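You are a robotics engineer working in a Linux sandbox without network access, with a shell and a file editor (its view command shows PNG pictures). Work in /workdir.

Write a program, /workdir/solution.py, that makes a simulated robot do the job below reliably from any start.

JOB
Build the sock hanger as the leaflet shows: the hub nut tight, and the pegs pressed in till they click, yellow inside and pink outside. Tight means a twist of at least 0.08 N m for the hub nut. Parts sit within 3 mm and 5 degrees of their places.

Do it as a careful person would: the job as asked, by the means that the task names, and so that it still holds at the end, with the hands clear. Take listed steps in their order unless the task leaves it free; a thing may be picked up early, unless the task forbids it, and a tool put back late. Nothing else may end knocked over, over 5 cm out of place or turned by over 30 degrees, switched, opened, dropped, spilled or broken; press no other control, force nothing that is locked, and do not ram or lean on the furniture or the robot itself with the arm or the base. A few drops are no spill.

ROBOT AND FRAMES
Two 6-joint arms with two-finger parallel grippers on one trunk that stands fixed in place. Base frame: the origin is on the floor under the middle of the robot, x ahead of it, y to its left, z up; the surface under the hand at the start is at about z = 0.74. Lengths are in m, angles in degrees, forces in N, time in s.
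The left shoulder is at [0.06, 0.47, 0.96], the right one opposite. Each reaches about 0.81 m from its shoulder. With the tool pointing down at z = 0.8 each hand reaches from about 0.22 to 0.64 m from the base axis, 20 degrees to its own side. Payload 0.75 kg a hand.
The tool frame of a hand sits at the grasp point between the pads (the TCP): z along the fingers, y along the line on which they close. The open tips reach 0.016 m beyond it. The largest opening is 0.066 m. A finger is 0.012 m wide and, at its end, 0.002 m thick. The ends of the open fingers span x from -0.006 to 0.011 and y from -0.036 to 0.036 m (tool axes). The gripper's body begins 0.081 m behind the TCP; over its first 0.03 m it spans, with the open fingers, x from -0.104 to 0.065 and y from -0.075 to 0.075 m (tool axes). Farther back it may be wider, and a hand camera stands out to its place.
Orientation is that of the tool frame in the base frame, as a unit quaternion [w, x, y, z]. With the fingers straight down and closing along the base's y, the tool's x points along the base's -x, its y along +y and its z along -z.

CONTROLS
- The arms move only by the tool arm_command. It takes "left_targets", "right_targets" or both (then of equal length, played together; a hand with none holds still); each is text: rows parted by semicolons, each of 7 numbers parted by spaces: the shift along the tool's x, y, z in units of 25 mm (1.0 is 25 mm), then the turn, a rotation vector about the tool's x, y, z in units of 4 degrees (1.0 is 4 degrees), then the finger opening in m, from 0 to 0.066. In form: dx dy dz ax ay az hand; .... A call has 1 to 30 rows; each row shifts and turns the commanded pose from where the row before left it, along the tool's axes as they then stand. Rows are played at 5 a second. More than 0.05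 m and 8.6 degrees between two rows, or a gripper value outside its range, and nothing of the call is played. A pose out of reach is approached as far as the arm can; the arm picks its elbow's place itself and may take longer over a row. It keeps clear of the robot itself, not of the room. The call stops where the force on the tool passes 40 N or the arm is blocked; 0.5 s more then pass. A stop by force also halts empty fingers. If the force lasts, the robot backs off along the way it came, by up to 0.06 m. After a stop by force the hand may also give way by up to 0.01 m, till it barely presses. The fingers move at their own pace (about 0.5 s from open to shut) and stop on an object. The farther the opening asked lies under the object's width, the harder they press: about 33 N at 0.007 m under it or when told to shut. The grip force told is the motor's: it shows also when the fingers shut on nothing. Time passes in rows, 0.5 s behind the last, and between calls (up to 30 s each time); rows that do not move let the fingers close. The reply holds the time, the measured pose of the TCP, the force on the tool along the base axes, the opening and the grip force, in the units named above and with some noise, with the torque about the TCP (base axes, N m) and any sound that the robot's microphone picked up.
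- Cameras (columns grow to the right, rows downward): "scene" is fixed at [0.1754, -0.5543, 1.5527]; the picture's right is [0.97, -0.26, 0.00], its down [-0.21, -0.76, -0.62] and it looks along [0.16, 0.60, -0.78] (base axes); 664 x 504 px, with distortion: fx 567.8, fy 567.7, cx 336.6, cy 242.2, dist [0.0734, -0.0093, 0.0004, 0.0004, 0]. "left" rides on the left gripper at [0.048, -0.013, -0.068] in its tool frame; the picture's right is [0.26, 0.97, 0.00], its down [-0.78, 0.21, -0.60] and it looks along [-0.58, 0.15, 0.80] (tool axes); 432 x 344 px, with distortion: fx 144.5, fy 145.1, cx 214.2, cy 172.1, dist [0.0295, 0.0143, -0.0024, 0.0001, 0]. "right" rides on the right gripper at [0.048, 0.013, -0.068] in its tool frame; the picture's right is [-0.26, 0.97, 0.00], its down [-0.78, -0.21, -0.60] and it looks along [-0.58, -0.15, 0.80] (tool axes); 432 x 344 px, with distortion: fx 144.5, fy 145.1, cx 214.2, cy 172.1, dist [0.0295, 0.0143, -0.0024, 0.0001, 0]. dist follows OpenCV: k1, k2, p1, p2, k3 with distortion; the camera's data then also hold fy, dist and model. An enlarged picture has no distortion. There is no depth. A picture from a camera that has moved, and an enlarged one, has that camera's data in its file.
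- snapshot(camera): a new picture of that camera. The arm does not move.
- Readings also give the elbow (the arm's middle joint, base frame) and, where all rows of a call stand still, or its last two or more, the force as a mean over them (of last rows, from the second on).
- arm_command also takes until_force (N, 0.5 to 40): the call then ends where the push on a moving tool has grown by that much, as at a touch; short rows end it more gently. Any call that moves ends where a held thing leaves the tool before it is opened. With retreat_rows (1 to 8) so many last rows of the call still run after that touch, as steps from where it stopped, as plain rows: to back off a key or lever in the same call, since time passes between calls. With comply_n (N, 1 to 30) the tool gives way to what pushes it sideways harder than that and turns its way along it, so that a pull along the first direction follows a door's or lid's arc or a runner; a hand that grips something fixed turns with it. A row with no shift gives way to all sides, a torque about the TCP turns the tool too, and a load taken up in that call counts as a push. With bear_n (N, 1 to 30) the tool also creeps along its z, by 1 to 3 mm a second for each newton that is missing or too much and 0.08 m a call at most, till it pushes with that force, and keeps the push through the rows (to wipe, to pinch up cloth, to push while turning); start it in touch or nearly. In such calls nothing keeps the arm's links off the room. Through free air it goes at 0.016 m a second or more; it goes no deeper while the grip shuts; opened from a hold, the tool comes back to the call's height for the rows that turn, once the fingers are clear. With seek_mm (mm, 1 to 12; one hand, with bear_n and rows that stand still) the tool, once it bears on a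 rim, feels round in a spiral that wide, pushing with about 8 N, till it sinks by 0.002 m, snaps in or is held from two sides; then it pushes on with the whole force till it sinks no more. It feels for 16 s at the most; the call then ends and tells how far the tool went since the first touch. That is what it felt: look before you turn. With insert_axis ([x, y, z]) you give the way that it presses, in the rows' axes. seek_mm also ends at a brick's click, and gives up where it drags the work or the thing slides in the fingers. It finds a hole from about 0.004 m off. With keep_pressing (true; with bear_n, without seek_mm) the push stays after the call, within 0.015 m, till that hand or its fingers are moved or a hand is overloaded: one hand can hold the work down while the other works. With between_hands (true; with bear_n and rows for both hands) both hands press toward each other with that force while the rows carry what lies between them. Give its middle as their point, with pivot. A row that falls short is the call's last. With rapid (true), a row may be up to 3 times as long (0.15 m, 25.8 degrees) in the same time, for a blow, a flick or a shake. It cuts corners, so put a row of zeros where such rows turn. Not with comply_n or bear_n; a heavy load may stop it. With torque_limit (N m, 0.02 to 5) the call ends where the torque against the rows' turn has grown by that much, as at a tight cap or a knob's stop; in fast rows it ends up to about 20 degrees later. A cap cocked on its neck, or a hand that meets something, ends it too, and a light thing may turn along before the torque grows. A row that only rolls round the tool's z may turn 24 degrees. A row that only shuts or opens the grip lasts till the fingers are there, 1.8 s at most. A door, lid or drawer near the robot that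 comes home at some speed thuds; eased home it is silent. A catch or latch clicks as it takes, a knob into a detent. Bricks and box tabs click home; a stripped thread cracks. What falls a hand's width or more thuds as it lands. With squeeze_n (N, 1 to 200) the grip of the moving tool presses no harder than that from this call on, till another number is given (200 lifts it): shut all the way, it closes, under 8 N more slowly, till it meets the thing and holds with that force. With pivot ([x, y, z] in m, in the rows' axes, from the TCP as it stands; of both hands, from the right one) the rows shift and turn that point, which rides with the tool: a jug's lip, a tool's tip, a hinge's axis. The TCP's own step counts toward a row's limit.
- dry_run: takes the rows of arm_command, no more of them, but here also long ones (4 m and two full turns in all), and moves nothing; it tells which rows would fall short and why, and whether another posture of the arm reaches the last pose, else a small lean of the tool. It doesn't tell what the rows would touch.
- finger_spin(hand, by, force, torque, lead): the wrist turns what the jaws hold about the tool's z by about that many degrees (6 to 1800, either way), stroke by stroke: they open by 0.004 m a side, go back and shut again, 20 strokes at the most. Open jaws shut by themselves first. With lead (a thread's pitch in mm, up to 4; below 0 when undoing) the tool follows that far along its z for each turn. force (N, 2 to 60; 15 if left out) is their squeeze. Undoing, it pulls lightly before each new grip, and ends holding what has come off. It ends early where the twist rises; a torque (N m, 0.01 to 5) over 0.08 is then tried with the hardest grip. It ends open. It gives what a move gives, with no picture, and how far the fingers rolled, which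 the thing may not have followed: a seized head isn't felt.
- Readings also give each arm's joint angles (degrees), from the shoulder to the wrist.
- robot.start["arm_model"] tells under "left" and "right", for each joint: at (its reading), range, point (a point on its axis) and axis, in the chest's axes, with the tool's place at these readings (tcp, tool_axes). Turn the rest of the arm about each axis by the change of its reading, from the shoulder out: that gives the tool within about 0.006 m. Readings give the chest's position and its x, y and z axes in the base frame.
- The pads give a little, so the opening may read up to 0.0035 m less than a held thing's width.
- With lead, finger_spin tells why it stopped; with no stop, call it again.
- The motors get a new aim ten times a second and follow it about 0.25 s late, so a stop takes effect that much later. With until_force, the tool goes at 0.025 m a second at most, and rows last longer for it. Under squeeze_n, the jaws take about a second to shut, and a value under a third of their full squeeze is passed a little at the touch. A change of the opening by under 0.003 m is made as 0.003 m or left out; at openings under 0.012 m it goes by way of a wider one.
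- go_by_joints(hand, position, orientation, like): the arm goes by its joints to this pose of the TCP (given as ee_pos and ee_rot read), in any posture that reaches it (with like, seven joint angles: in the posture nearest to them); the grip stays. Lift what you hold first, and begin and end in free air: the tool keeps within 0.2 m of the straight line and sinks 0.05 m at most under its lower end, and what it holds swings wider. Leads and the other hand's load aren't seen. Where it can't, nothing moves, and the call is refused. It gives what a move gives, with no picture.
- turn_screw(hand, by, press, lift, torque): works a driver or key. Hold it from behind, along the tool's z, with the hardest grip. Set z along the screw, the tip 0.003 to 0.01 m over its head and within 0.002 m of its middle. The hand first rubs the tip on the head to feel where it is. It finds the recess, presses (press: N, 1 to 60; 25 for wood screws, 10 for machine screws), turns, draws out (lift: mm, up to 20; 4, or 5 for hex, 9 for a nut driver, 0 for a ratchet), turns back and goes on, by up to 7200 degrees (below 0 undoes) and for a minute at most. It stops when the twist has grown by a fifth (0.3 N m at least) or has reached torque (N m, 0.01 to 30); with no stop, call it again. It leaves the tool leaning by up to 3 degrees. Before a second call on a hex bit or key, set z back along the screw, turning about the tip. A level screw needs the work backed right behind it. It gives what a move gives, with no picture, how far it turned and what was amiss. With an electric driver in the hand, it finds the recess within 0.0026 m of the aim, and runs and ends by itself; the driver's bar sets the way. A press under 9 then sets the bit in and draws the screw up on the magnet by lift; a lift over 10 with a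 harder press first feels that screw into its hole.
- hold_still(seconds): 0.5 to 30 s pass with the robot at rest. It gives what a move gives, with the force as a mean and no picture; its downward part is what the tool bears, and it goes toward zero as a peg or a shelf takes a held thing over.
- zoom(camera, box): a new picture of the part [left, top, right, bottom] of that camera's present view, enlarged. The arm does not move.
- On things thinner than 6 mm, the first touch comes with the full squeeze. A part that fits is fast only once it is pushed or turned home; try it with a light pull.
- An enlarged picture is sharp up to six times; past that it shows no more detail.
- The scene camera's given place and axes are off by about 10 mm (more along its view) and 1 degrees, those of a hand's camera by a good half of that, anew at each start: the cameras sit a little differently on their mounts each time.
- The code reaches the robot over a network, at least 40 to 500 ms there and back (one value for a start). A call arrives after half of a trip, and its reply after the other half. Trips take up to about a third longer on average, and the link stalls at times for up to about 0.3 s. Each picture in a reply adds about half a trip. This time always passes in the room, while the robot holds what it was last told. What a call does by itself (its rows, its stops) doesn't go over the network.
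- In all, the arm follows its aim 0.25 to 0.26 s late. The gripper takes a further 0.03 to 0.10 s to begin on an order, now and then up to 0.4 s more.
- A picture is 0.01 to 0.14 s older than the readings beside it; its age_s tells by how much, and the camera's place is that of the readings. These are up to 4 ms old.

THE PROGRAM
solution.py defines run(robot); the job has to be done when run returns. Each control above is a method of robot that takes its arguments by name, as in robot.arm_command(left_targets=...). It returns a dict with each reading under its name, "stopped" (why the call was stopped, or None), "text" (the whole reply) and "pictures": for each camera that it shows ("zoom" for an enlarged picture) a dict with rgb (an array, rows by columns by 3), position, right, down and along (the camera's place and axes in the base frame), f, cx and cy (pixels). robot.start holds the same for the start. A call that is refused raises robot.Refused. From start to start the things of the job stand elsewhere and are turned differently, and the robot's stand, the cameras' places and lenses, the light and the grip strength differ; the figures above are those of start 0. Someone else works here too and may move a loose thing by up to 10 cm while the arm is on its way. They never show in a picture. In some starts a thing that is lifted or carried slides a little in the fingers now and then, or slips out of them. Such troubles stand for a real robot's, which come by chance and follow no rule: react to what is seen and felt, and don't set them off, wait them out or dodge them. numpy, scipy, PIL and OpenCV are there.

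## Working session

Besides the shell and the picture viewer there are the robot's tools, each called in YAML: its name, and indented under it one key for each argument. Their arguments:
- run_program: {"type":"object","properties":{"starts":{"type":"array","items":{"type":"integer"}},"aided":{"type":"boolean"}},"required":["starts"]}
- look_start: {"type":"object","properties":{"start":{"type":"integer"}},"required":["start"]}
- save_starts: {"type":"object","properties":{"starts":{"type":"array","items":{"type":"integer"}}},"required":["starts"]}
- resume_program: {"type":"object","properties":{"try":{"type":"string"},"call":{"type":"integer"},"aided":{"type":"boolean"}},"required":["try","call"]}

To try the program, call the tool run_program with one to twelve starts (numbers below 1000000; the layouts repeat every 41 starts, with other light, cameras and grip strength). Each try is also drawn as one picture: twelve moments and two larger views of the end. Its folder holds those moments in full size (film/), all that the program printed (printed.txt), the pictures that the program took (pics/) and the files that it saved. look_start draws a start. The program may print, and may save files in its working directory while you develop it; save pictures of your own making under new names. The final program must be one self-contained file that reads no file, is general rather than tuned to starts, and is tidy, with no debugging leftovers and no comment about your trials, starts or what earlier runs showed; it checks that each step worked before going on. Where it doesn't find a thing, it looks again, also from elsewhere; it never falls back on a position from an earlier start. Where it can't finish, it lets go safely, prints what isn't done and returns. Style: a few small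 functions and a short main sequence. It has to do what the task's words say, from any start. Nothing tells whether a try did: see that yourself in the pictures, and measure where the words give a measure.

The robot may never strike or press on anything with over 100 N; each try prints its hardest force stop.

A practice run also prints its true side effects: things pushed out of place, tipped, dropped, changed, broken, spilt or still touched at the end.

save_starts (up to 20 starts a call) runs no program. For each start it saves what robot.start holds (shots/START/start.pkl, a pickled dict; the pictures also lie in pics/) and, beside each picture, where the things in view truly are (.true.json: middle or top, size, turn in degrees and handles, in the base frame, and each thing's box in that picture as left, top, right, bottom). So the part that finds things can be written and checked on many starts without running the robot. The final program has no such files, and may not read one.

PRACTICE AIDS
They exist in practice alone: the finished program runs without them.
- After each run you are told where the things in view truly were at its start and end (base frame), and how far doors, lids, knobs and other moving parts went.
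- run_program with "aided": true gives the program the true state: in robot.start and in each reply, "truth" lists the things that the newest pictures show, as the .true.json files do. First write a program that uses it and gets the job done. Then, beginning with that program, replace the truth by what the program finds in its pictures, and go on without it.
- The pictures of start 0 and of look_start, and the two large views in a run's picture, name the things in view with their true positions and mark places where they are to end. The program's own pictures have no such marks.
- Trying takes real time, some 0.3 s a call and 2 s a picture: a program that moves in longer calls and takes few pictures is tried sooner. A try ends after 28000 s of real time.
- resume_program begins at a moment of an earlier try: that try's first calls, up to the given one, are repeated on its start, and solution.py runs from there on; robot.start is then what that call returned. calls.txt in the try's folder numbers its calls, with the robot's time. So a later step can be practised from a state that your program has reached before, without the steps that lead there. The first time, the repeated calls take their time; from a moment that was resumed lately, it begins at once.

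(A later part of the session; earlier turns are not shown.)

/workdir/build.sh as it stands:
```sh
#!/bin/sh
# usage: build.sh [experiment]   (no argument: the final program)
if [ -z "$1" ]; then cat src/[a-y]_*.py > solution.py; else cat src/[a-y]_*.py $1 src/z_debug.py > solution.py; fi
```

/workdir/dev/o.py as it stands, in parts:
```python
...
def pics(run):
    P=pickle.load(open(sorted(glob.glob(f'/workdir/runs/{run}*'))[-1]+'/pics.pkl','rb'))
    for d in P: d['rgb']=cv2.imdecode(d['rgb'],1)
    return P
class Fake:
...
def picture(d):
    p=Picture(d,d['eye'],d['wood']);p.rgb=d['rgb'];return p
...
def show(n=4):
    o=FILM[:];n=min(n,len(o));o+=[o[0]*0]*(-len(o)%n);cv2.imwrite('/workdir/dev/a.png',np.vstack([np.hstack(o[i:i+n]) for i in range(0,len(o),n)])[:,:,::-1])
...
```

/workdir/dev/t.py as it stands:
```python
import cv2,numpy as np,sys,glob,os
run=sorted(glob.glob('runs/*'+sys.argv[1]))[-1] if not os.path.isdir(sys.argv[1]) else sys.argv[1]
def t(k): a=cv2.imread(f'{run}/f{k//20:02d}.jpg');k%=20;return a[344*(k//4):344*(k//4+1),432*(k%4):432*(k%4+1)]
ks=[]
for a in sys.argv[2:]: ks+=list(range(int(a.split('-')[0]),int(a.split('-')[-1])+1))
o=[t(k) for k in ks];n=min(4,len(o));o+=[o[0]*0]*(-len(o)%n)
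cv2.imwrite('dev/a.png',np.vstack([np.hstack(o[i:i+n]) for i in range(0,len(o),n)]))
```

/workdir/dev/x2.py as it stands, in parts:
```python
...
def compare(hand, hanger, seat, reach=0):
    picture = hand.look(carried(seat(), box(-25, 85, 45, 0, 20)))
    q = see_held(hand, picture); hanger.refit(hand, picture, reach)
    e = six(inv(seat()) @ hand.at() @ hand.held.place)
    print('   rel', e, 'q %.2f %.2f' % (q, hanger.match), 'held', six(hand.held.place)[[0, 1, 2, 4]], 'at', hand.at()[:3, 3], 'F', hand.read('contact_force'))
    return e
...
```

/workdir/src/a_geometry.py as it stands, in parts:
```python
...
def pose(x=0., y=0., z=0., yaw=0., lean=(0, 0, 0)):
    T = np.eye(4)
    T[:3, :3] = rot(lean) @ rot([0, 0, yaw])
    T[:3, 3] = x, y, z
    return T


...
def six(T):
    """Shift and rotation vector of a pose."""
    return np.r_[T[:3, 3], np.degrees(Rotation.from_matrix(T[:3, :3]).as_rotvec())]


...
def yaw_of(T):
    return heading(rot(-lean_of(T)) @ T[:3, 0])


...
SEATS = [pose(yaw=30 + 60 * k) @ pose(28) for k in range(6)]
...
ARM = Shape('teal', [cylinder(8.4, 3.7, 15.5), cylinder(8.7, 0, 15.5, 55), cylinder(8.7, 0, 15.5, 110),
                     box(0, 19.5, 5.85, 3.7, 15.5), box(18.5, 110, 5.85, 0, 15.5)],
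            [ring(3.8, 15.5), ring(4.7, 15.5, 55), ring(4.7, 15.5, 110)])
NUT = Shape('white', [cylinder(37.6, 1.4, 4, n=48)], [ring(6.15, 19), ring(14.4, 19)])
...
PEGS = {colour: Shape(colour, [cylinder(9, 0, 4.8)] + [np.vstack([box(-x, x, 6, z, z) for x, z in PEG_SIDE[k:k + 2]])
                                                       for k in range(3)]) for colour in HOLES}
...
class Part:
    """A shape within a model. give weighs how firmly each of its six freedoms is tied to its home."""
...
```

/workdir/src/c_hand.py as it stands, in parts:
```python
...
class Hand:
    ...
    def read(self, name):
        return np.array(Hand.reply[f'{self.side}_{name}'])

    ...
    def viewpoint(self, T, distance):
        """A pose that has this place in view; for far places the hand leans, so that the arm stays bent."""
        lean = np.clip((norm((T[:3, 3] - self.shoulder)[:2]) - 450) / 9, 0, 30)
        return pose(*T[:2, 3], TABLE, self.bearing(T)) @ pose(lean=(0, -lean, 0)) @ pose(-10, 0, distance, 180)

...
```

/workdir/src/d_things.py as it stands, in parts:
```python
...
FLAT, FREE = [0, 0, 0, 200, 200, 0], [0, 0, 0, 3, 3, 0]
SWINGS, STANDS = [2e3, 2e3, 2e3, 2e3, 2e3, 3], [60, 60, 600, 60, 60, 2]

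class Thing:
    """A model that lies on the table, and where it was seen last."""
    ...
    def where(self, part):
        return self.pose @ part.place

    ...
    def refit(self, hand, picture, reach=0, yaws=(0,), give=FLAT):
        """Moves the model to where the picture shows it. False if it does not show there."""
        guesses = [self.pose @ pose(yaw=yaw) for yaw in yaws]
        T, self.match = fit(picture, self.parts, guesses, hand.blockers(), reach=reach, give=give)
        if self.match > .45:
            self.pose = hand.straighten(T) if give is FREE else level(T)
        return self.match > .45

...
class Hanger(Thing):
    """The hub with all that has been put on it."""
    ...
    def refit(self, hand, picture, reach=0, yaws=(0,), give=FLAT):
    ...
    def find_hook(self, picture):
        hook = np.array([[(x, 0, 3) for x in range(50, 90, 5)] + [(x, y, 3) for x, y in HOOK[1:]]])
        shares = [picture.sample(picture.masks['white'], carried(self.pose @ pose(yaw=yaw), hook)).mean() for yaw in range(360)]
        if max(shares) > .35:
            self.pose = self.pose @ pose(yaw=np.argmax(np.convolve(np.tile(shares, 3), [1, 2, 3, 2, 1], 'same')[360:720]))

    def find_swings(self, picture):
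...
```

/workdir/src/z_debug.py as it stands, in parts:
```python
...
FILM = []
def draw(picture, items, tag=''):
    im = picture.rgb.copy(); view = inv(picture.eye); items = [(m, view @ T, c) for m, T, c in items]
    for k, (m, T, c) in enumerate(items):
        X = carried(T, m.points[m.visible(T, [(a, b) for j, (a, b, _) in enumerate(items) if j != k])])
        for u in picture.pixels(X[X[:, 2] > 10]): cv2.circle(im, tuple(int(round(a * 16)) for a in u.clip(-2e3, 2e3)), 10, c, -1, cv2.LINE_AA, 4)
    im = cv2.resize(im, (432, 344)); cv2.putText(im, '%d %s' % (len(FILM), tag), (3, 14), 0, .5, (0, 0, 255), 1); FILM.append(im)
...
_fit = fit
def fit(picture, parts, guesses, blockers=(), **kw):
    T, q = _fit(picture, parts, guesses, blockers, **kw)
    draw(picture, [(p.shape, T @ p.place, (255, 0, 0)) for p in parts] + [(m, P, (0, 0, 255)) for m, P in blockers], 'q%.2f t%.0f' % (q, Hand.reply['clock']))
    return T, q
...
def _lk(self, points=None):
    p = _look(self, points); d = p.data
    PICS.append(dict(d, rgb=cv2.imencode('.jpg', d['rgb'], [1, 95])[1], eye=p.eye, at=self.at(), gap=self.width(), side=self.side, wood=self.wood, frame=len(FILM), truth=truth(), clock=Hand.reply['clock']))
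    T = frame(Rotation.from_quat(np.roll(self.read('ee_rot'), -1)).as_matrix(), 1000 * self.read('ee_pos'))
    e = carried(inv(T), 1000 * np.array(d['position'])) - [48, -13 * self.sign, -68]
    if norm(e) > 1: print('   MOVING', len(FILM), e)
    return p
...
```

resume_program:
  try: "021_start16"
  call: 328
  aided: true

```text
start 16: the program crashed; ended at 711 s after 15 calls; force stops 0; side effects: none; picture: runs/025_start16/film.png
truly, at the start (base frame, m): hanger hub middle [0.494, 0.154, 0.755], turned -13.0 degrees; hanger arm middle [0.23, 0.358, 0.748], turned -106.0 degrees; hanger arm middle [0.309, 0.311, 0.748], turned -85.0 degrees; hanger arm middle [0.432, 0.396, 0.748], turned 10.0 degrees; hanger arm middle [0.513, 0.315, 0.748], turned -26.0 degrees; hanger arm middle [0.6, 0.45, 0.748], turned -16.0 degrees; hanger arm middle [0.321, 0.147, 0.748], turned -113.0 degrees; yellow hanger peg middle [0.4, -0.175, 0.783], turned 28.0 degrees; pink hanger peg middle [0.443, -0.256, 0.783], turned 28.0 degrees; yellow hanger peg middle [0.312, -0.222, 0.783], turned 28.0 degrees; pink hanger peg middle [0.355, -0.303, 0.783], turned 28.0 degrees; yellow hanger peg middle [0.333, -0.263, 0.783], turned 28.0 degrees; pink hanger peg middle [0.334, -0.158, 0.783], turned 28.0 degrees; yellow hanger peg middle [0.378, -0.239, 0.783], turned 28.0 degrees; pink hanger peg middle [0.399, -0.28, 0.783], turned 28.0 degrees; yellow hanger peg middle [0.29, -0.181, 0.783], turned 28.0 degrees
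truly, at the end (base frame, m): hanger hub middle [0.318, 0.022, 0.755], turned 148.0 degrees; hanger arm middle [0.268, 0.095, 0.748], turned 160.0 degrees; hanger arm middle [0.335, 0.144, 0.748], turned 101.0 degrees; hanger arm middle [0.411, 0.11, 0.748], turned 40.0 degrees; hanger arm middle [0.419, 0.029, 0.748], turned -18.0 degrees; hanger arm middle [0.276, 0.014, 0.748], turned -141.0 degrees; hanger arm middle [0.353, -0.02, 0.748], turned -79.0 degrees; yellow hanger peg middle [0.4, -0.175, 0.783], turned 28.0 degrees; pink hanger peg middle [0.443, -0.256, 0.783], turned 28.0 degrees; yellow hanger peg middle [0.312, -0.222, 0.783], turned 28.0 degrees; pink hanger peg middle [0.355, -0.303, 0.783], turned 28.0 degrees; yellow hanger peg middle [0.333, -0.263, 0.783], turned 28.0 degrees; pink hanger peg middle [0.334, -0.158, 0.783], turned 28.0 degrees; yellow hanger peg middle [0.378, -0.239, 0.783], turned 28.0 degrees; pink hanger peg middle [0.399, -0.28, 0.783], turned 28.0 degrees; yellow hanger peg middle [0.29, -0.181, 0.783], turned 28.0 degrees
   MOVING 1 [-0.8 -1.2 -0.1]
True 0.8923626619026351 [ 374.4 -225.2  750.5    0.     0.    32.4]
   MOVING 2 [-0.7 -1.1  0. ]
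True 0.9085637823371989 [ 373.5 -223.3  750.7    0.     0.    32.5]
['p', 'y', 'y', 'y', 'p', 'y', 'y', 'p', 'p', 'p', 'y', 'p']
cpu 1 frames 3
Traceback (most recent call last):
  File "solution.py", line 635, in run
    try: _run(robot)
         ~~~~^^^^^^^
  File "solution.py", line 553, in run
    print(H.see(R, reach=50, yaws=range(0, 60, 10)), H.match, six(H.pose), sw())
          ~~~~~^^^^^^^^^^^^^^^^^^^^^^^^^^^^^^^^^^^^
  File "solution.py", line 478, in see
    return self.refit(hand, hand.look(self.corners(12 + reach, part)), reach, **options)
           ~~~~~~~~~~^^^^^^^^^^^^^^^^^^^^^^^^^^^^^^^^^^^^^^^^^^^^^^^^^^^^^^^^^^^^^^^^^^^
  File "solution.py", line 491, in refit
    self.pose = level(fit(picture, self.parts, [before @ pose(yaw=yaw) for yaw in yaws], hand.blockers(), reach, FLAT)[0])
                      ~~~^^^^^^^^^^^^^^^^^^^^^^^^^^^^^^^^^^^^^^^^^^^^^^^^^^^^^^^^^^^^^^^^^^^^^^^^^^^^^^^^^^^^^^^^^^^^^
TypeError: fit() takes from 3 to 4 positional arguments but 6 were given
```

```bash
cd /workdir && head -40 runs/025_start16/printed.txt | cut -c1-190
```

```text
   MOVING 1 [-0.8 -1.2 -0.1]
True 0.8923626619026351 [ 374.4 -225.2  750.5    0.     0.    32.4]
   MOVING 2 [-0.7 -1.1  0. ]
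True 0.9085637823371989 [ 373.5 -223.3  750.7    0.     0.    32.5]
['p', 'y', 'y', 'y', 'p', 'y', 'y', 'p', 'p', 'p', 'y', 'p']
cpu 1 frames 3
Traceback (most recent call last):
  File "solution.py", line 635, in run
    try: _run(robot)
         ~~~~^^^^^^^
  File "solution.py", line 553, in run
    print(H.see(R, reach=50, yaws=range(0, 60, 10)), H.match, six(H.pose), sw())
          ~~~~~^^^^^^^^^^^^^^^^^^^^^^^^^^^^^^^^^^^^
  File "solution.py", line 478, in see
    return self.refit(hand, hand.look(self.corners(12 + reach, part)), reach, **options)
           ~~~~~~~~~~^^^^^^^^^^^^^^^^^^^^^^^^^^^^^^^^^^^^^^^^^^^^^^^^^^^^^^^^^^^^^^^^^^^
  File "solution.py", line 491, in refit
    self.pose = level(fit(picture, self.parts, [before @ pose(yaw=yaw) for yaw in yaws], hand.blockers(), reach, FLAT)[0])
                      ~~~^^^^^^^^^^^^^^^^^^^^^^^^^^^^^^^^^^^^^^^^^^^^^^^^^^^^^^^^^^^^^^^^^^^^^^^^^^^^^^^^^^^^^^^^^^^^^
TypeError: fit() takes from 3 to 4 positional arguments but 6 were given
```

```bash
cd /workdir && sed -i 's/def fit(picture, parts, guesses, blockers=(), \*\*kw):/def fit(picture, parts, guesses, blockers=(), *a, **kw):/; s/_fit(picture, parts, guesses, blockers, \*\*kw)/_fit(picture, parts, guesses, blockers, *a, **kw)/' src/z_debug.py dev/o.py && sed -i 's/if norm(e) > 1: print/e = e - self.__dict__.setdefault("e0", e)\n    if norm(e) > .4: print/' src/z_debug.py && ./build.sh dev/x2.py
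```

```text
(no output)
```

resume_program:
  try: "021_start16"
  call: 328
  aided: true

```text
start 16: the program ran to its end; ended at 752 s after 36 calls; force stops 0; side effects: hanger peg yellow2 is still touched; hanger peg yellow2 does not stay where it was left; picture: runs/026_start16/film.png
truly, at the start (base frame, m): hanger hub middle [0.494, 0.154, 0.755], turned -13.0 degrees; hanger arm middle [0.23, 0.358, 0.748], turned -106.0 degrees; hanger arm middle [0.309, 0.311, 0.748], turned -85.0 degrees; hanger arm middle [0.432, 0.396, 0.748], turned 10.0 degrees; hanger arm middle [0.513, 0.315, 0.748], turned -26.0 degrees; hanger arm middle [0.6, 0.45, 0.748], turned -16.0 degrees; hanger arm middle [0.321, 0.147, 0.748], turned -113.0 degrees; yellow hanger peg middle [0.4, -0.175, 0.783], turned 28.0 degrees; pink hanger peg middle [0.443, -0.256, 0.783], turned 28.0 degrees; yellow hanger peg middle [0.312, -0.222, 0.783], turned 28.0 degrees; pink hanger peg middle [0.355, -0.303, 0.783], turned 28.0 degrees; yellow hanger peg middle [0.333, -0.263, 0.783], turned 28.0 degrees; pink hanger peg middle [0.334, -0.158, 0.783], turned 28.0 degrees; yellow hanger peg middle [0.378, -0.239, 0.783], turned 28.0 degrees; pink hanger peg middle [0.399, -0.28, 0.783], turned 28.0 degrees; yellow hanger peg middle [0.29, -0.181, 0.783], turned 28.0 degrees
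truly, at the end (base frame, m): hanger hub middle [0.318, 0.022, 0.755], turned 148.0 degrees; hanger arm middle [0.268, 0.095, 0.748], turned 160.0 degrees; hanger arm middle [0.335, 0.144, 0.748], turned 101.0 degrees; hanger arm middle [0.411, 0.11, 0.748], turned 40.0 degrees; hanger arm middle [0.419, 0.029, 0.748], turned -18.0 degrees; hanger arm middle [0.276, 0.014, 0.748], turned -141.0 degrees; hanger arm middle [0.353, -0.02, 0.748], turned -79.0 degrees; yellow hanger peg middle [0.399, -0.177, 0.783], turned 28.0 degrees; pink hanger peg middle [0.443, -0.258, 0.783], turned 28.0 degrees; yellow hanger peg middle [0.311, -0.225, 0.783], turned 29.0 degrees; pink hanger peg middle [0.355, -0.306, 0.783], turned 29.0 degrees; yellow hanger peg middle [0.282, 0.013, 0.851], turned -147.0 degrees; pink hanger peg middle [0.333, -0.161, 0.783], turned 28.0 degrees; yellow hanger peg middle [0.377, -0.242, 0.783], turned 29.0 degrees; pink hanger peg middle [0.399, -0.282, 0.783], turned 28.0 degrees; yellow hanger peg middle [0.289, -0.185, 0.783], turned 29.0 degrees
   MOVING 1 [-0.  -0.3  0.4]
True 0.8841681574239714 [ 374.4 -225.4  750.6    0.     0.    32.3]
   MOVING 2 [-0.1 -0.2  0.4]
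True 0.9295900178253119 [ 373.6 -223.3  750.7    0.     0.    32.3]
['p', 'y', 'y', 'y', 'p', 'y', 'y', 'p', 'p', 'p', 'y', 'p']
True 0.5052508751458576 [ 349.6   70.2  735.5   -0.    -0.  -110.6] [ 1.1  1.1  0.2 -1.1  1.2 -1.2]
   MOVING 5 [ 0.3 -0.   0.3]
True 0.4579294300116324 [ 347.6   67.7  734.7   -0.    -0.  -110.4] [ 1.3  0.8 -0.   0.5  1.  -2.1] [('hanger hub', array([318.,  22., 755.]), 148.0, 0)]
[np.float64(-142.47331841932672), np.float64(-79.11781283477052), np.float64(160.60773440096588), np.float64(-19.634898529987918), np.float64(100.14252985377101), np.float64(39.59249397478165)]
yellow board [ 373.  -216.   756.8    0.     0.    34.3] 0.8344308560677328
 off [-2.4  1.   0.5 -0.1 -0.1 -0.7] 0.6602739726027397
 off [-0.1  0.   0.8 -0.1  0.1 -1.9] 0.4566787003610108
 shut t 735.5 at [ 343.5 -262.8  763.2] yaw -145.3 [ 0.2 -0. ] F [1.3 2.4 6.9] M [ 1. 15.  4.] gap 10.9
 eased t 736.8 at [ 343.9 -263.5  763.8] yaw -145.1 [-0.1  0. ] F [-2.5 -1.  -1.7] M [ 6. -4.  5.] gap 10.9
 up t 738.6 at [ 342.1 -264.7  772.9] yaw -145.6 [-0.4  0.4] F [ 0.5  0.5 -2.9] M [ 7. -7. -5.] gap 10.9
 board moved [array([-1., -2.,  0.]), array([ 0., -2.,  0.])]
   MOVING 11 [0.1 0.9 0.6]
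   rel [ 6.5 -5.6 69.2 -0.2 -1.  -1.7] q 0.77 0.37 held [ 0.3  0.1 -8.9  1.2] at [291.4  14.6 828.2] F [1.4 1.1 2. ]
cpu 4 frames 13
```

```bash
cd /workdir && head -60 runs/026_start16/printed.txt | cut -c1-190
```

```text
   MOVING 1 [-0.  -0.3  0.4]
True 0.8841681574239714 [ 374.4 -225.4  750.6    0.     0.    32.3]
   MOVING 2 [-0.1 -0.2  0.4]
True 0.9295900178253119 [ 373.6 -223.3  750.7    0.     0.    32.3]
['p', 'y', 'y', 'y', 'p', 'y', 'y', 'p', 'p', 'p', 'y', 'p']
True 0.5052508751458576 [ 349.6   70.2  735.5   -0.    -0.  -110.6] [ 1.1  1.1  0.2 -1.1  1.2 -1.2]
   MOVING 5 [ 0.3 -0.   0.3]
True 0.4579294300116324 [ 347.6   67.7  734.7   -0.    -0.  -110.4] [ 1.3  0.8 -0.   0.5  1.  -2.1] [('hanger hub', array([318.,  22., 755.]), 148.0, 0)]
[np.float64(-142.47331841932672), np.float64(-79.11781283477052), np.float64(160.60773440096588), np.float64(-19.634898529987918), np.float64(100.14252985377101), np.float64(39.5924939747816
yellow board [ 373.  -216.   756.8    0.     0.    34.3] 0.8344308560677328
 off [-2.4  1.   0.5 -0.1 -0.1 -0.7] 0.6602739726027397
 off [-0.1  0.   0.8 -0.1  0.1 -1.9] 0.4566787003610108
 shut t 735.5 at [ 343.5 -262.8  763.2] yaw -145.3 [ 0.2 -0. ] F [1.3 2.4 6.9] M [ 1. 15.  4.] gap 10.9
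 eased t 736.8 at [ 343.9 -263.5  763.8] yaw -145.1 [-0.1  0. ] F [-2.5 -1.  -1.7] M [ 6. -4.  5.] gap 10.9
 up t 738.6 at [ 342.1 -264.7  772.9] yaw -145.6 [-0.4  0.4] F [ 0.5  0.5 -2.9] M [ 7. -7. -5.] gap 10.9
 board moved [array([-1., -2.,  0.]), array([ 0., -2.,  0.])]
   MOVING 11 [0.1 0.9 0.6]
   rel [ 6.5 -5.6 69.2 -0.2 -1.  -1.7] q 0.77 0.37 held [ 0.3  0.1 -8.9  1.2] at [291.4  14.6 828.2] F [1.4 1.1 2. ]
cpu 4 frames 13
```

```bash
cd /workdir && python - <<'E'
exec(open('/workdir/dev/o.py').read())
P=pics('026');print([(d['frame'],d['clock']) for d in P])
E
python dev/t.py runs/026_start16 3 4 5 11 12; python -c "
import cv2;a=cv2.imread('dev/a.png');cv2.imwrite('dev/a.png',cv2.resize(__import__('numpy').hstack([a[:344,:1296],a[344:,:432]]),None,fx=1.15,fy=1.15))"
```

```text
[(0, 697.6), (1, 703.1), (2, 705.9), (3, 711.8), (5, 714.9), (6, 720.4), (7, 726.0), (8, 733.3), (9, 742.6), (11, 751.2)]
```

View /workdir/dev/a.png

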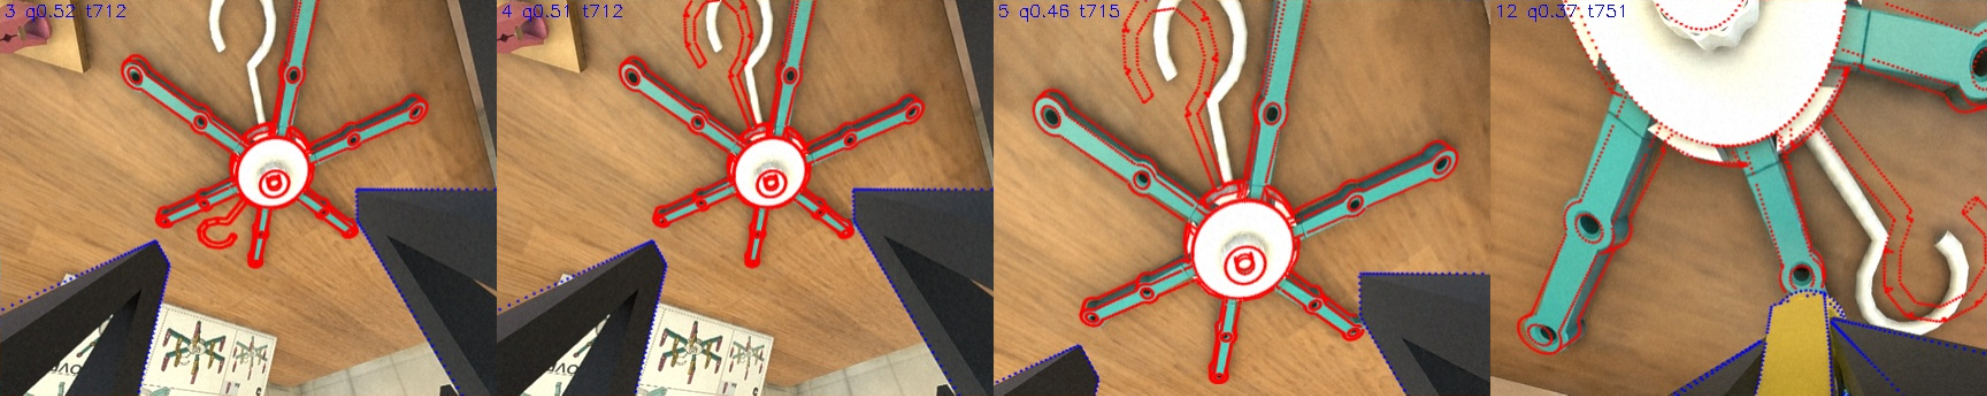

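```bash
cd /workdir && sed -i 's/- 450) \/ 9, 0, 30)/- 510) \/ 9, 0, 30)/; s/pose(-10, 0, distance, 180)/pose(-60, 0, distance, 180)/' src/c_hand.py && python - <<'E'
exec(open('/workdir/dev/o.py').read())
P=pics('026');d=P[3];p=picture(d);h=Fake(d)
H = Hanger(); H.arms = [Part(ARM, s, SWINGS) for s in SEATS]; H.parts += H.arms + [Part(NUT, pose(z=15.6))]; H.pose = pose(349.6,70.2,735.5,10)
sw = lambda: np.array([yaw_of(inv(a.home) @ a.place) for a in H.arms])
H.find_hook(p);print(six(H.pose));H.find_swings(p);print(sw())
draw(p,[(q.shape,H.where(q),(255,0,0)) for q in H.parts])
Thing.refit(H,h,p);print(six(H.pose),sw(),H.match,[round(q.match,2) for q in H.parts])
FILM.append((np.dstack([p.masks['white'],p.masks['teal'],p.masks['dark']])*255).astype(np.uint8)[np.r_[0:343,0]])
show()
E
```

```text
[ 349.6   70.2  735.5   -0.    -0.  -119. ]
[10. 12. 10. 12. 12. 10.]
[ 349.6   70.3  735.2   -0.    -0.  -110.6] [ 1.2  1.1  0.2 -1.2  1.1 -1.2] 0.5106879129420909 [np.float64(0.55), np.float64(0.43), np.float64(0.49), np.float64(0.55), np.float64(0.45), np.float64(0.52), np.float64(0.4), np.float64(0.63)]
```

View /workdir/dev/a.png

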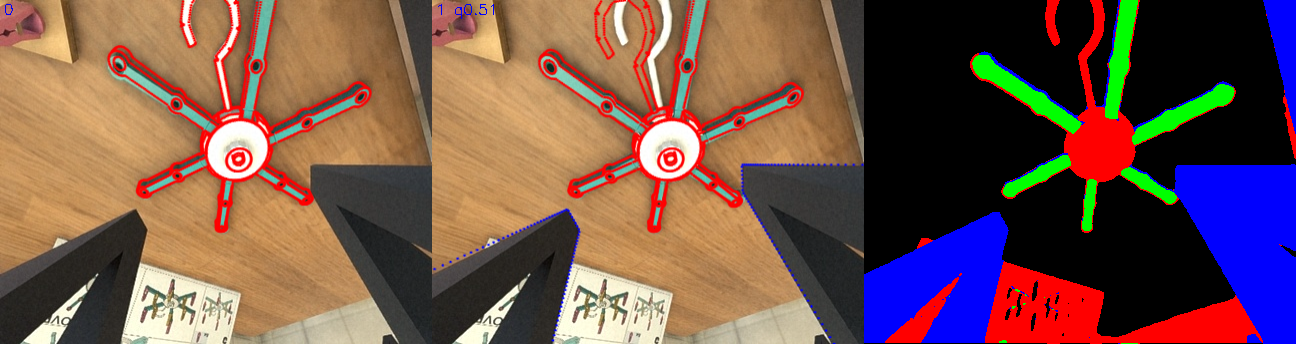

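```bash
cd /workdir && sed -i 's/SWINGS, STANDS = \[2e3, 2e3, 2e3, 2e3, 2e3, 3\]/SWINGS, STANDS = [2e3, 2e3, 2e3, 2e3, 2e3, .01]/' src/d_things.py && python - <<'E'
exec(open('/workdir/dev/o.py').read())
P=pics('026');d=P[3];p=picture(d);h=Fake(d)
H = Hanger(); H.arms = [Part(ARM, s, SWINGS) for s in SEATS]; H.parts += H.arms + [Part(NUT, pose(z=15.6))]; H.pose = pose(345,55,740)
sw = lambda: np.array([yaw_of(inv(a.home) @ a.place) for a in H.arms])
pr=lambda:print(six(H.pose),sw(),'%.2f'%H.match,np.array([q.match for q in H.parts])*100)
t=time.time();H.refit(h,p,50,range(0,60,10));pr();print(time.time()-t)
d=P[4];H.refit(Fake(d),picture(d),give=FREE);pr()
d=P[9];h=Fake(d);h.held=Part(PEGS['yellow'],pose(.3,.1,-8.9));t=time.time();H.refit(h,picture(d),15);pr();print(time.time()-t);H.refit(h,picture(d),give=FREE);pr()
del FILM[0];FILM[:]=[cv2.resize(f,None,fx=1.5,fy=1.5) for f in FILM];show(2)
E
```

```text
[ 349.5   69.3  736.8   -0.    -0.  -119.5] [12.6 13.8 12.1 12.5 12.6 11.2] 0.82 [84.8 76.3 88.3 83.6 84.  88.3 79.1 69.4]
1.094843864440918
  lean [ 1.2 -0.3  0. ]
[ 349.5   70.   736.1   -0.    -0.  -119.4] [12.9 13.6 11.8 13.1 12.7 10.8] 0.83 [79.2 92.  88.6 75.5 84.4 90.6 94.8 67.8]
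[ 351.2   70.1  737.5   -0.    -0.  -117.9] [12.3  8.   7.   7.7 12.4 10.9] 0.72 [57.7 80.7  0.   0.   0.  93.  92.9 29.4]
0.582329511642456
  lean [ 1.  -1.1  0. ]
[ 351.4   69.9  738.7   -0.    -0.  -118.1] [12.8  4.7  4.1  4.6 12.4 10.8] 0.80 [70.4 71.2  0.   0.   0.  96.  89.4 63. ]
```

View /workdir/dev/a.png

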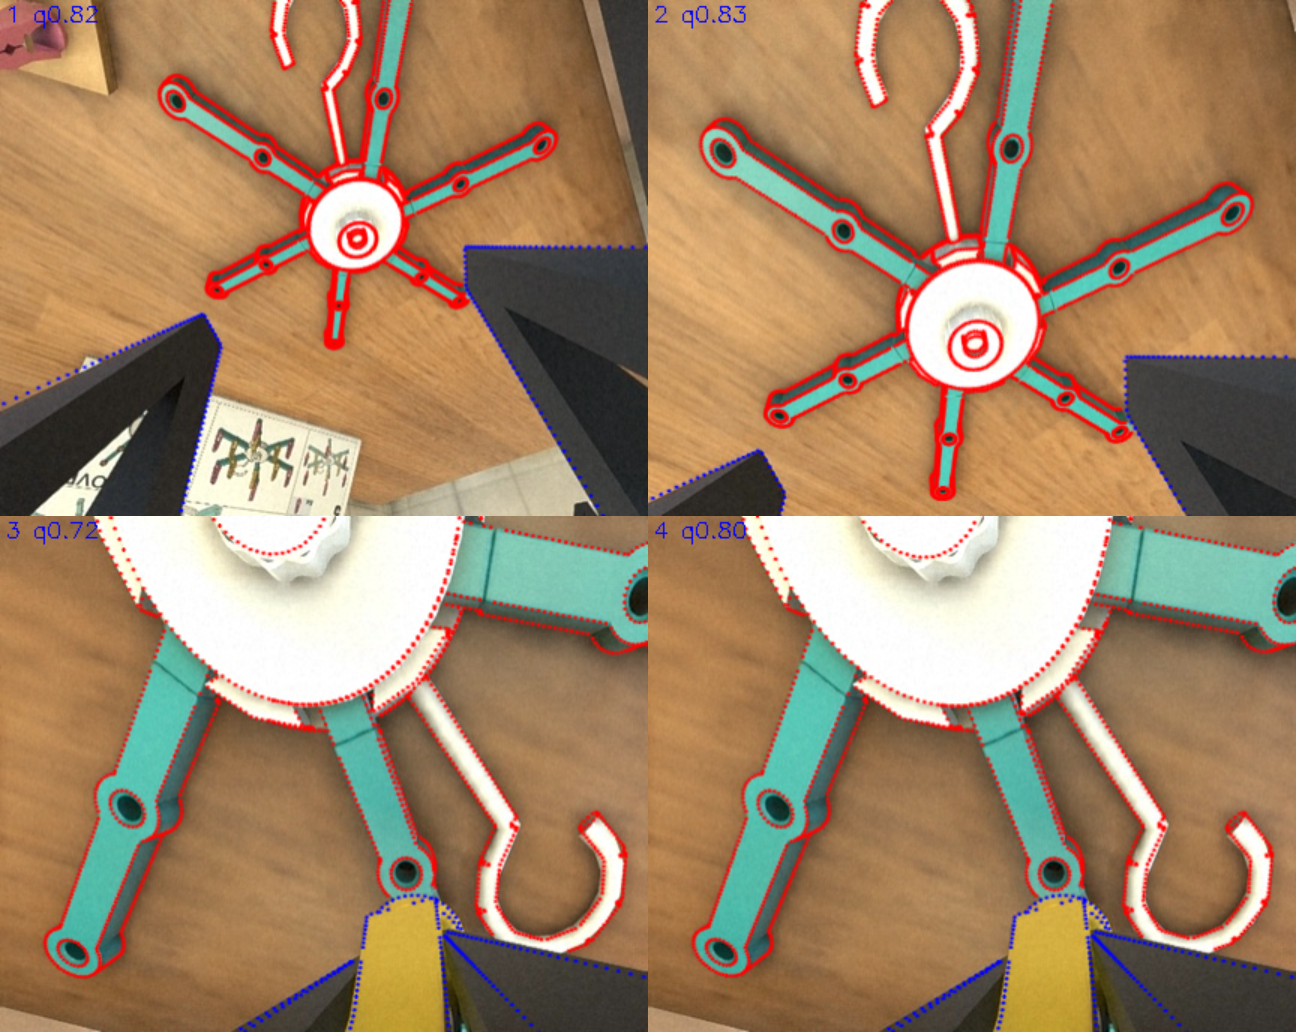

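```bash
cd /workdir && sed -i 's/2e3, 2e3, .01\]/2e3, 2e3, 0]/' src/d_things.py && sed -i 's/hanger.refit(hand, picture, reach)/hanger.refit(hand, picture, reach, give=FREE if reach else FLAT)/' dev/x2.py && sed -i 's/if norm(e) > .4: print/if norm(e) > .8: print/' src/z_debug.py && ./build.sh dev/x2.py
```

```text
(no output)
```

resume_program:
  try: "021_start16"
  call: 328
  aided: true

```text
start 16: the program ran to its end; ended at 965 s after 160 calls; force stops 0; side effects: hanger peg pink1 is still touched; picture: runs/027_start16/film.png
truly, at the start (base frame, m): hanger hub middle [0.494, 0.154, 0.755], turned -13.0 degrees; hanger arm middle [0.23, 0.358, 0.748], turned -106.0 degrees; hanger arm middle [0.309, 0.311, 0.748], turned -85.0 degrees; hanger arm middle [0.432, 0.396, 0.748], turned 10.0 degrees; hanger arm middle [0.513, 0.315, 0.748], turned -26.0 degrees; hanger arm middle [0.6, 0.45, 0.748], turned -16.0 degrees; hanger arm middle [0.321, 0.147, 0.748], turned -113.0 degrees; yellow hanger peg middle [0.4, -0.175, 0.783], turned 28.0 degrees; pink hanger peg middle [0.443, -0.256, 0.783], turned 28.0 degrees; yellow hanger peg middle [0.312, -0.222, 0.783], turned 28.0 degrees; pink hanger peg middle [0.355, -0.303, 0.783], turned 28.0 degrees; yellow hanger peg middle [0.333, -0.263, 0.783], turned 28.0 degrees; pink hanger peg middle [0.334, -0.158, 0.783], turned 28.0 degrees; yellow hanger peg middle [0.378, -0.239, 0.783], turned 28.0 degrees; pink hanger peg middle [0.399, -0.28, 0.783], turned 28.0 degrees; yellow hanger peg middle [0.29, -0.181, 0.783], turned 28.0 degrees
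truly, at the end (base frame, m): hanger hub middle [0.316, 0.026, 0.756], turned 146.0 degrees; hanger arm middle [0.268, 0.101, 0.749], turned 159.0 degrees; hanger arm middle [0.337, 0.147, 0.748], turned 99.0 degrees; hanger arm middle [0.411, 0.111, 0.748], turned 38.0 degrees; hanger arm middle [0.416, 0.028, 0.748], turned -23.0 degrees; hanger arm middle [0.274, 0.019, 0.754], turned -142.0 degrees; hanger arm middle [0.346, -0.018, 0.749], turned -84.0 degrees; yellow hanger peg middle [0.4, -0.182, 0.783], turned 30.0 degrees; pink hanger peg middle [0.446, -0.262, 0.783], turned 31.0 degrees; yellow hanger peg middle [0.346, -0.018, 0.784], turned -86.0 degrees; pink hanger peg middle [0.228, -0.014, 0.8], turned -139.0 degrees; yellow hanger peg middle [0.277, 0.021, 0.789], turned -143.0 degrees; pink hanger peg middle [0.334, -0.168, 0.783], turned 30.0 degrees; yellow hanger peg middle [0.38, -0.247, 0.783], turned 31.0 degrees; pink hanger peg middle [0.404, -0.287, 0.783], turned 31.0 degrees; yellow hanger peg middle [0.291, -0.194, 0.783], turned 34.0 degrees
] F [ 0.4  1.1 15.5]
   rel [-0.3  0.2  1.7  0.2 -0.7 -1. ] q 0.89 0.82 held [ 0.9  0.  -4.5 -1.1] at [359.8 -21.6 758.3] F [ 0.4  1.4 20. ]
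   MOVING 53 [-0.1  0.8  0.3]
   rel [-0.2  0.2  1.6  0.2 -0.7 -1.1] q 0.87 0.83 held [ 1.   0.1 -4.5 -1.1] at [359.7 -21.8 758.4] F [ 2.4  4.4 23.2]
   MOVING 55 [-0.6  0.6  0.3]
   rel [-0.2  0.3  1.6  0.4 -0.5 -1.3] q 0.86 0.84 held [ 1.   0.  -4.5 -1.1] at [359.6 -21.9 758.6] F [ 0.3 -1.9 24.8]
[('yellow hanger peg', array([352., -22., 783.]), -81.0, 1), ('yellow hanger peg', array([276.,  12., 783.]), -142.0, 0)]
 relaxed t 877.3 at [359.  -24.  757.9] yaw 105.8 [-1.3  0.4] F [-1.1 -0.9 -1.8] M [ 10.  -3. -11.] gap 10.9
   MOVING 57 [-0.5  0.7  0. ]
 final [-0.  -0.2 -0.1  0.3 -0.4 -0.6] 0.8620689655172413 [('yellow hanger peg', array([351., -25., 783.]), -80.0, 0), ('yellow hanger peg', array([274.,  11., 783.]), -143.0, 0)]
pink board [ 365.6 -229.4  757.2    0.     0.    36.2] 0.7969735182849937
 off [ 3.   3.5  3.5 -0.1  0.1  0.4] 0.6295264623955432
 off [-1.4  1.5  0.3  0.2 -0.3 -0.8] 0.41847826086956524
 shut t 907.2 at [ 367.8 -310.6  759.6] yaw -144.2 [-0.3 -0. ] F [1.  0.2 4.5] M [-6.  5. -3.] gap 16.1
 eased t 908.6 at [ 367.7 -310.9  759.6] yaw -144.1 [-0.3 -0. ] F [ 1.7  1.6 -1.7] M [-6.  7. -1.] gap 16.1
 up t 910.3 at [ 367.2 -311.3  771.5] yaw -144.2 [-0.4 -0. ] F [ 0.7  2.  -3.7] M [ 4. -8.  1.] gap 16.1
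 board moved [array([ 1., -2.,  0.]), array([ 1., -2.,  0.])]
   MOVING 63 [0.1 0.9 0.3]
   rel [  1.2 -13.   71.5  -0.3  -1.   -1.8] q 0.43 0.64 held [ 1.9 -1.3 -6.1  0.2] at [247.  -30.9 827.5] F [-0.1  0.6  2.5]
   MOVING 65 [0.4 0.8 0.5]
   rel [-4.2  4.4 28.8  0.1  1.6 -1.3] q 0.54 0.72 held [ 1.1  0.3 -0.7  1.8] at [233.  -20.9 780.7] F [-0.1  0.   1.3]
   MOVING 67 [0.3 0.9 0.6]
   rel [ 1.1  1.1 11.   0.2  0.1 -0.7] q 0.53 0.58 held [ 0.7  0.3 -1.   1.9] at [237.9 -20.  762. ] F [-1.3 -2.8  8. ]
   MOVING 69 [0.1 0.9 0.4]
   rel [ 8.5  0.9 18.9  0.9 -1.8  1.7] q 0.47 0.27 held [ 1.3  0.2 -0.4  1.7] at [240.9 -13.1 769.3] F [-0.7 -0.2  1.6]
   MOVING 71 [0.1 0.9 0.2]
   rel [ 8.2  1.5 21.   0.8 -1.5  0.6] q 0.49 0.38 held [ 1.4  0.2 -0.2  1.9] at [239.4 -12.1 771.1] F [-1.7 -2.4  1.5]
   MOVING 73 [0.2 1.1 0.3]
   rel [ 8.2  2.4 21.3  0.7 -1.9  0.2] q 0.52 0.28 held [ 1.2  0.3 -0.7  2.1] at [238.7 -11.1 771.9] F [-0.5 -0.7  1. ]
   MOVING 75 [0.2 1.2 0.4]
   rel [ 8.3  4.6 22.6  1.1 -2.  -0.2] q 0.57 0.26 held [ 1.4  0.2 -0.3  1.8] at [237.3  -9.7 772.8] F [-0.1 -0.4  1.7]
cpu 15 frames 77
```

```bash
cd /workdir && sed -n '5,62p' runs/027_start16/printed.txt | cut -c1-190
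```

```text
True 0.8532588454376164 [ 350.2   65.5  735.2   -0.    -0.  -119.5] [12.9 13.6 11.9 13.  12.7 11. ] [('hanger hub', array([318.,  22., 755.]), 148.0, 0)]
[np.float64(-138.49979593169104), np.float64(-76.58665916889923), np.float64(163.2348091241577), np.float64(-15.896495646919135), np.float64(103.52756004199304), np.float64(42.36422390875784
yellow board [ 371.9 -216.7  756.7    0.     0.    34.4] 0.8874773139745916
 off [ 0.7  0.3  2.1 -0.3 -0.1 -0.8] 0.6671309192200557
 off [ 1.   2.   0.9  0.   0.  -1.7] 0.4788732394366197
 shut t 734.9 at [ 343.5 -264.7  763.4] yaw -145.0 [ 0.  -0.1] F [1.  0.6 1.9] M [-6.  5.  1.] gap 10.9
 eased t 736.2 at [ 343.7 -265.2  763.6] yaw -144.8 [-0.2 -0.1] F [-1.6 -1.3 -0.2] M [  3. -10.  12.] gap 10.9
 up t 737.9 at [ 342.2 -266.4  772.9] yaw -145.2 [-0.5  0.3] F [ 0.1 -0.1 -3.4] M [ 6. -7. -4.] gap 10.9
 board moved [array([-1., -4.,  0.]), array([ 1., -3.,  0.])]
   MOVING 11 [0.3 0.9 0.3]
   rel [ 3.4 -5.  70.5 -0.2  0.1 -1.2] q 0.92 0.81 held [ 0.1 -0.1 -6.9 -0.5] at [291.1  13.8 829. ] F [1.  0.3 1.7]
   rel [-0.8  5.2 24.5  0.1 -0.4 -0.6] q 0.92 0.83 held [ 0.4 -0.1 -6.3 -0.9] at [280.   19.6 782.2] F [0.2 0.4 1.3]
   MOVING 15 [0.1 1.1 0.2]
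   rel [ 0.9 -0.1  9.  -0.1 -0.6 -0.3] q 0.92 0.81 held [ 0.6 -0.  -6.2 -1.6] at [284.3  16.8 766.5] F [-0.4 -0.7  4.7]
   MOVING 17 [-0.1  1.   0.3]
   rel [ 0.8  0.   6.9 -0.  -0.7 -0.4] q 0.88 0.84 held [ 0.6 -0.1 -6.2 -1.5] at [284.6  16.7 764.6] F [0.3 2.2 9.3]
   MOVING 19 [0.1 0.9 0.2]
   rel [ 0.8  0.   6.3 -0.1 -0.7 -0.5] q 0.90 0.79 held [ 0.6 -0.  -6.2 -1.5] at [284.5  16.6 763.9] F [-1.2 -1.1 12.9]
   rel [ 0.8  0.   5.2 -0.  -0.8 -0.6] q 0.90 0.80 held [ 0.6 -0.  -6.2 -1.5] at [284.7  16.4 762.9] F [ 1.3  5.  16.6]
   >> 774.6 ['heard: snap']
   MOVING 23 [0.2 0.7 0.3]
   rel [-0.   0.2  1.2 -0.1 -0.4 -1.3] q 0.92 0.82 held [ 0.5 -0.  -6.2 -1.4] at [284.2  15.1 759.4] F [ 0.6  1.3 17.2]
   MOVING 25 [0.2 0.7 0.3]
   rel [-0.   0.2  1.3 -0.1 -0.3 -1.4] q 0.93 0.82 held [ 0.5 -0.  -6.2 -1.4] at [284.3  15.  759.5] F [ 0.7  1.  21.6]
   MOVING 27 [0.3 0.8 0.3]
   rel [ 0.   0.2  1.1  0.1 -0.1 -1.5] q 0.91 0.81 held [ 0.5 -0.  -6.2 -1.4] at [284.4  14.8 759.5] F [-0.8 -3.5 24.8]
   MOVING 29 [0.4 0.8 0.3]
   rel [ 0.   0.2  1.   0.1 -0.2 -1.6] q 0.93 0.80 held [ 0.5 -0.  -6.1 -1.4] at [284.5  14.6 759.5] F [ 0.7  0.6 31.5]
[('yellow hanger peg', array([276.,  14., 783.]), -143.0, 0)]
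 relaxed t 790.6 at [284.2  14.5 758.7] yaw 43.7 [-1.2  0.9] F [-1.7 -1.7 -0.8] M [11. -4.  0.] gap 10.9
   MOVING 31 [0.3 1.  0.2]
 final [-0.1 -0.3  0.2  0.4  0.  -0.3] 0.851063829787234 [('yellow hanger peg', array([276.,  12., 783.]), -142.0, 0)]
yellow board [ 374.9 -218.6  752.6    0.     0.    35.3] 0.7384615384615385
 off [ 1.6  1.7  0.2 -0.   0.  -0.7] 0.597682119205298
 off [-0.9  0.6  1.2  0.2 -0.3 -0.5] 0.35494880546075086
 shut t 822.6 at [ 322.3 -225.8  761.4] yaw -144.2 [-0.1 -0.2] F [-0.3  0.3  5.2] M [-5. 14.  1.] gap 10.9
 eased t 823.9 at [ 322.3 -225.9  761.2] yaw -144.0 [-0.1 -0.1] F [-2.4  0.4  0.9] M [ 5. 12.  2.] gap 10.9
 up t 825.6 at [ 322.1 -227.6  771.2] yaw -144.1 [-0.4 -0.1] F [ 0.3  1.9 -2.9] M [ 6. -7. -4.] gap 10.9
 board moved [array([ 0., -1.,  0.]), array([ 1., -1.,  0.])]
   rel [  4.8 -14.3  73.2  -1.5  -0.5  -0.2] q 0.83 0.81 held [ 0.5 -0.  -6.5 -0.1] at [373.9 -13.4 831.6] F [1.7 2.2 1.7]
   rel [ 2.5  1.6 24.1 -0.1 -0.5 -1.3] q 0.83 0.80 held [ 0.5  0.  -6.6 -0.4] at [358.2 -18.5 782.7] F [-0.1  0.9  2.6]
   rel [ 0.3  0.2  8.3 -0.2 -0.4 -0.8] q 0.87 0.80 held [ 0.8  0.  -5.8 -1. ] at [360.7 -19.7 766.5] F [-0.4  0.2  3.7]
   MOVING 43 [-0.4  1.   0.6]
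   rel [ 0.6  0.1  7.5 -0.2 -0.9 -0.8] q 0.83 0.79 held [ 1.1 -0.  -4.6 -1.5] at [360.5 -20.  764.2] F [0.1 1.1 8.6]
   MOVING 45 [-0.2  0.8  0.2]
   rel [ 0.4  0.2  6.3 -0.  -1.1 -0.9] q 0.91 0.78 held [ 1.1 -0.  -4.6 -1.5] at [360.3 -20.2 762.9] F [-1.  -2.9  9.5]
   MOVING 47 [-0.6  0.9  0.1]
   rel [ 0.2  0.2  5.4 -0.  -1.  -0.8] q 0.86 0.81 held [ 1.1 -0.  -4.5 -1.5] at [360.1 -20.4 761.8] F [ 0.2 -0.1 13.8]
   >> 861.1 ['heard: snap']
   rel [-0.2  0.2  1.4  0.2 -0.9 -0.6] q 0.91 0.83 held [ 1.1  0.1 -4.5 -1.4] at [359.9 -21.4 758.2] F [ 0.4  1.1 15.5]
   rel [-0.3  0.2  1.7  0.2 -0.7 -1. ] q 0.89 0.82 held [ 0.9  0.  -4.5 -1.1] at [359.8 -21.6 758.3] F [ 0.4  1.4 20. ]
   MOVING 53 [-0.1  0.8  0.3]
   rel [-0.2  0.2  1.6  0.2 -0.7 -1.1] q 0.87 0.83 held [ 1.   0.1 -4.5 -1.1] at [359.7 -21.8 758.4] F [ 2.4  4.4 23.2]
   MOVING 55 [-0.6  0.6  0.3]
   rel [-0.2  0.3  1.6  0.4 -0.5 -1.3] q 0.86 0.84 held [ 1.   0.  -4.5 -1.1] at [359.6 -21.9 758.6] F [ 0.3 -1.9 24.8]
[('yellow hanger peg', array([352., -22., 783.]), -81.0, 1), ('yellow hanger peg', array([276.,  12., 783.]), -142.0, 0)]
 relaxed t 877.3 at [359.  -24.  757.9] yaw 105.8 [-1.3  0.4] F [-1.1 -0.9 -1.8] M [ 10.  -3. -11.] gap 10.9
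   MOVING 57 [-0.5  0.7  0. ]
```

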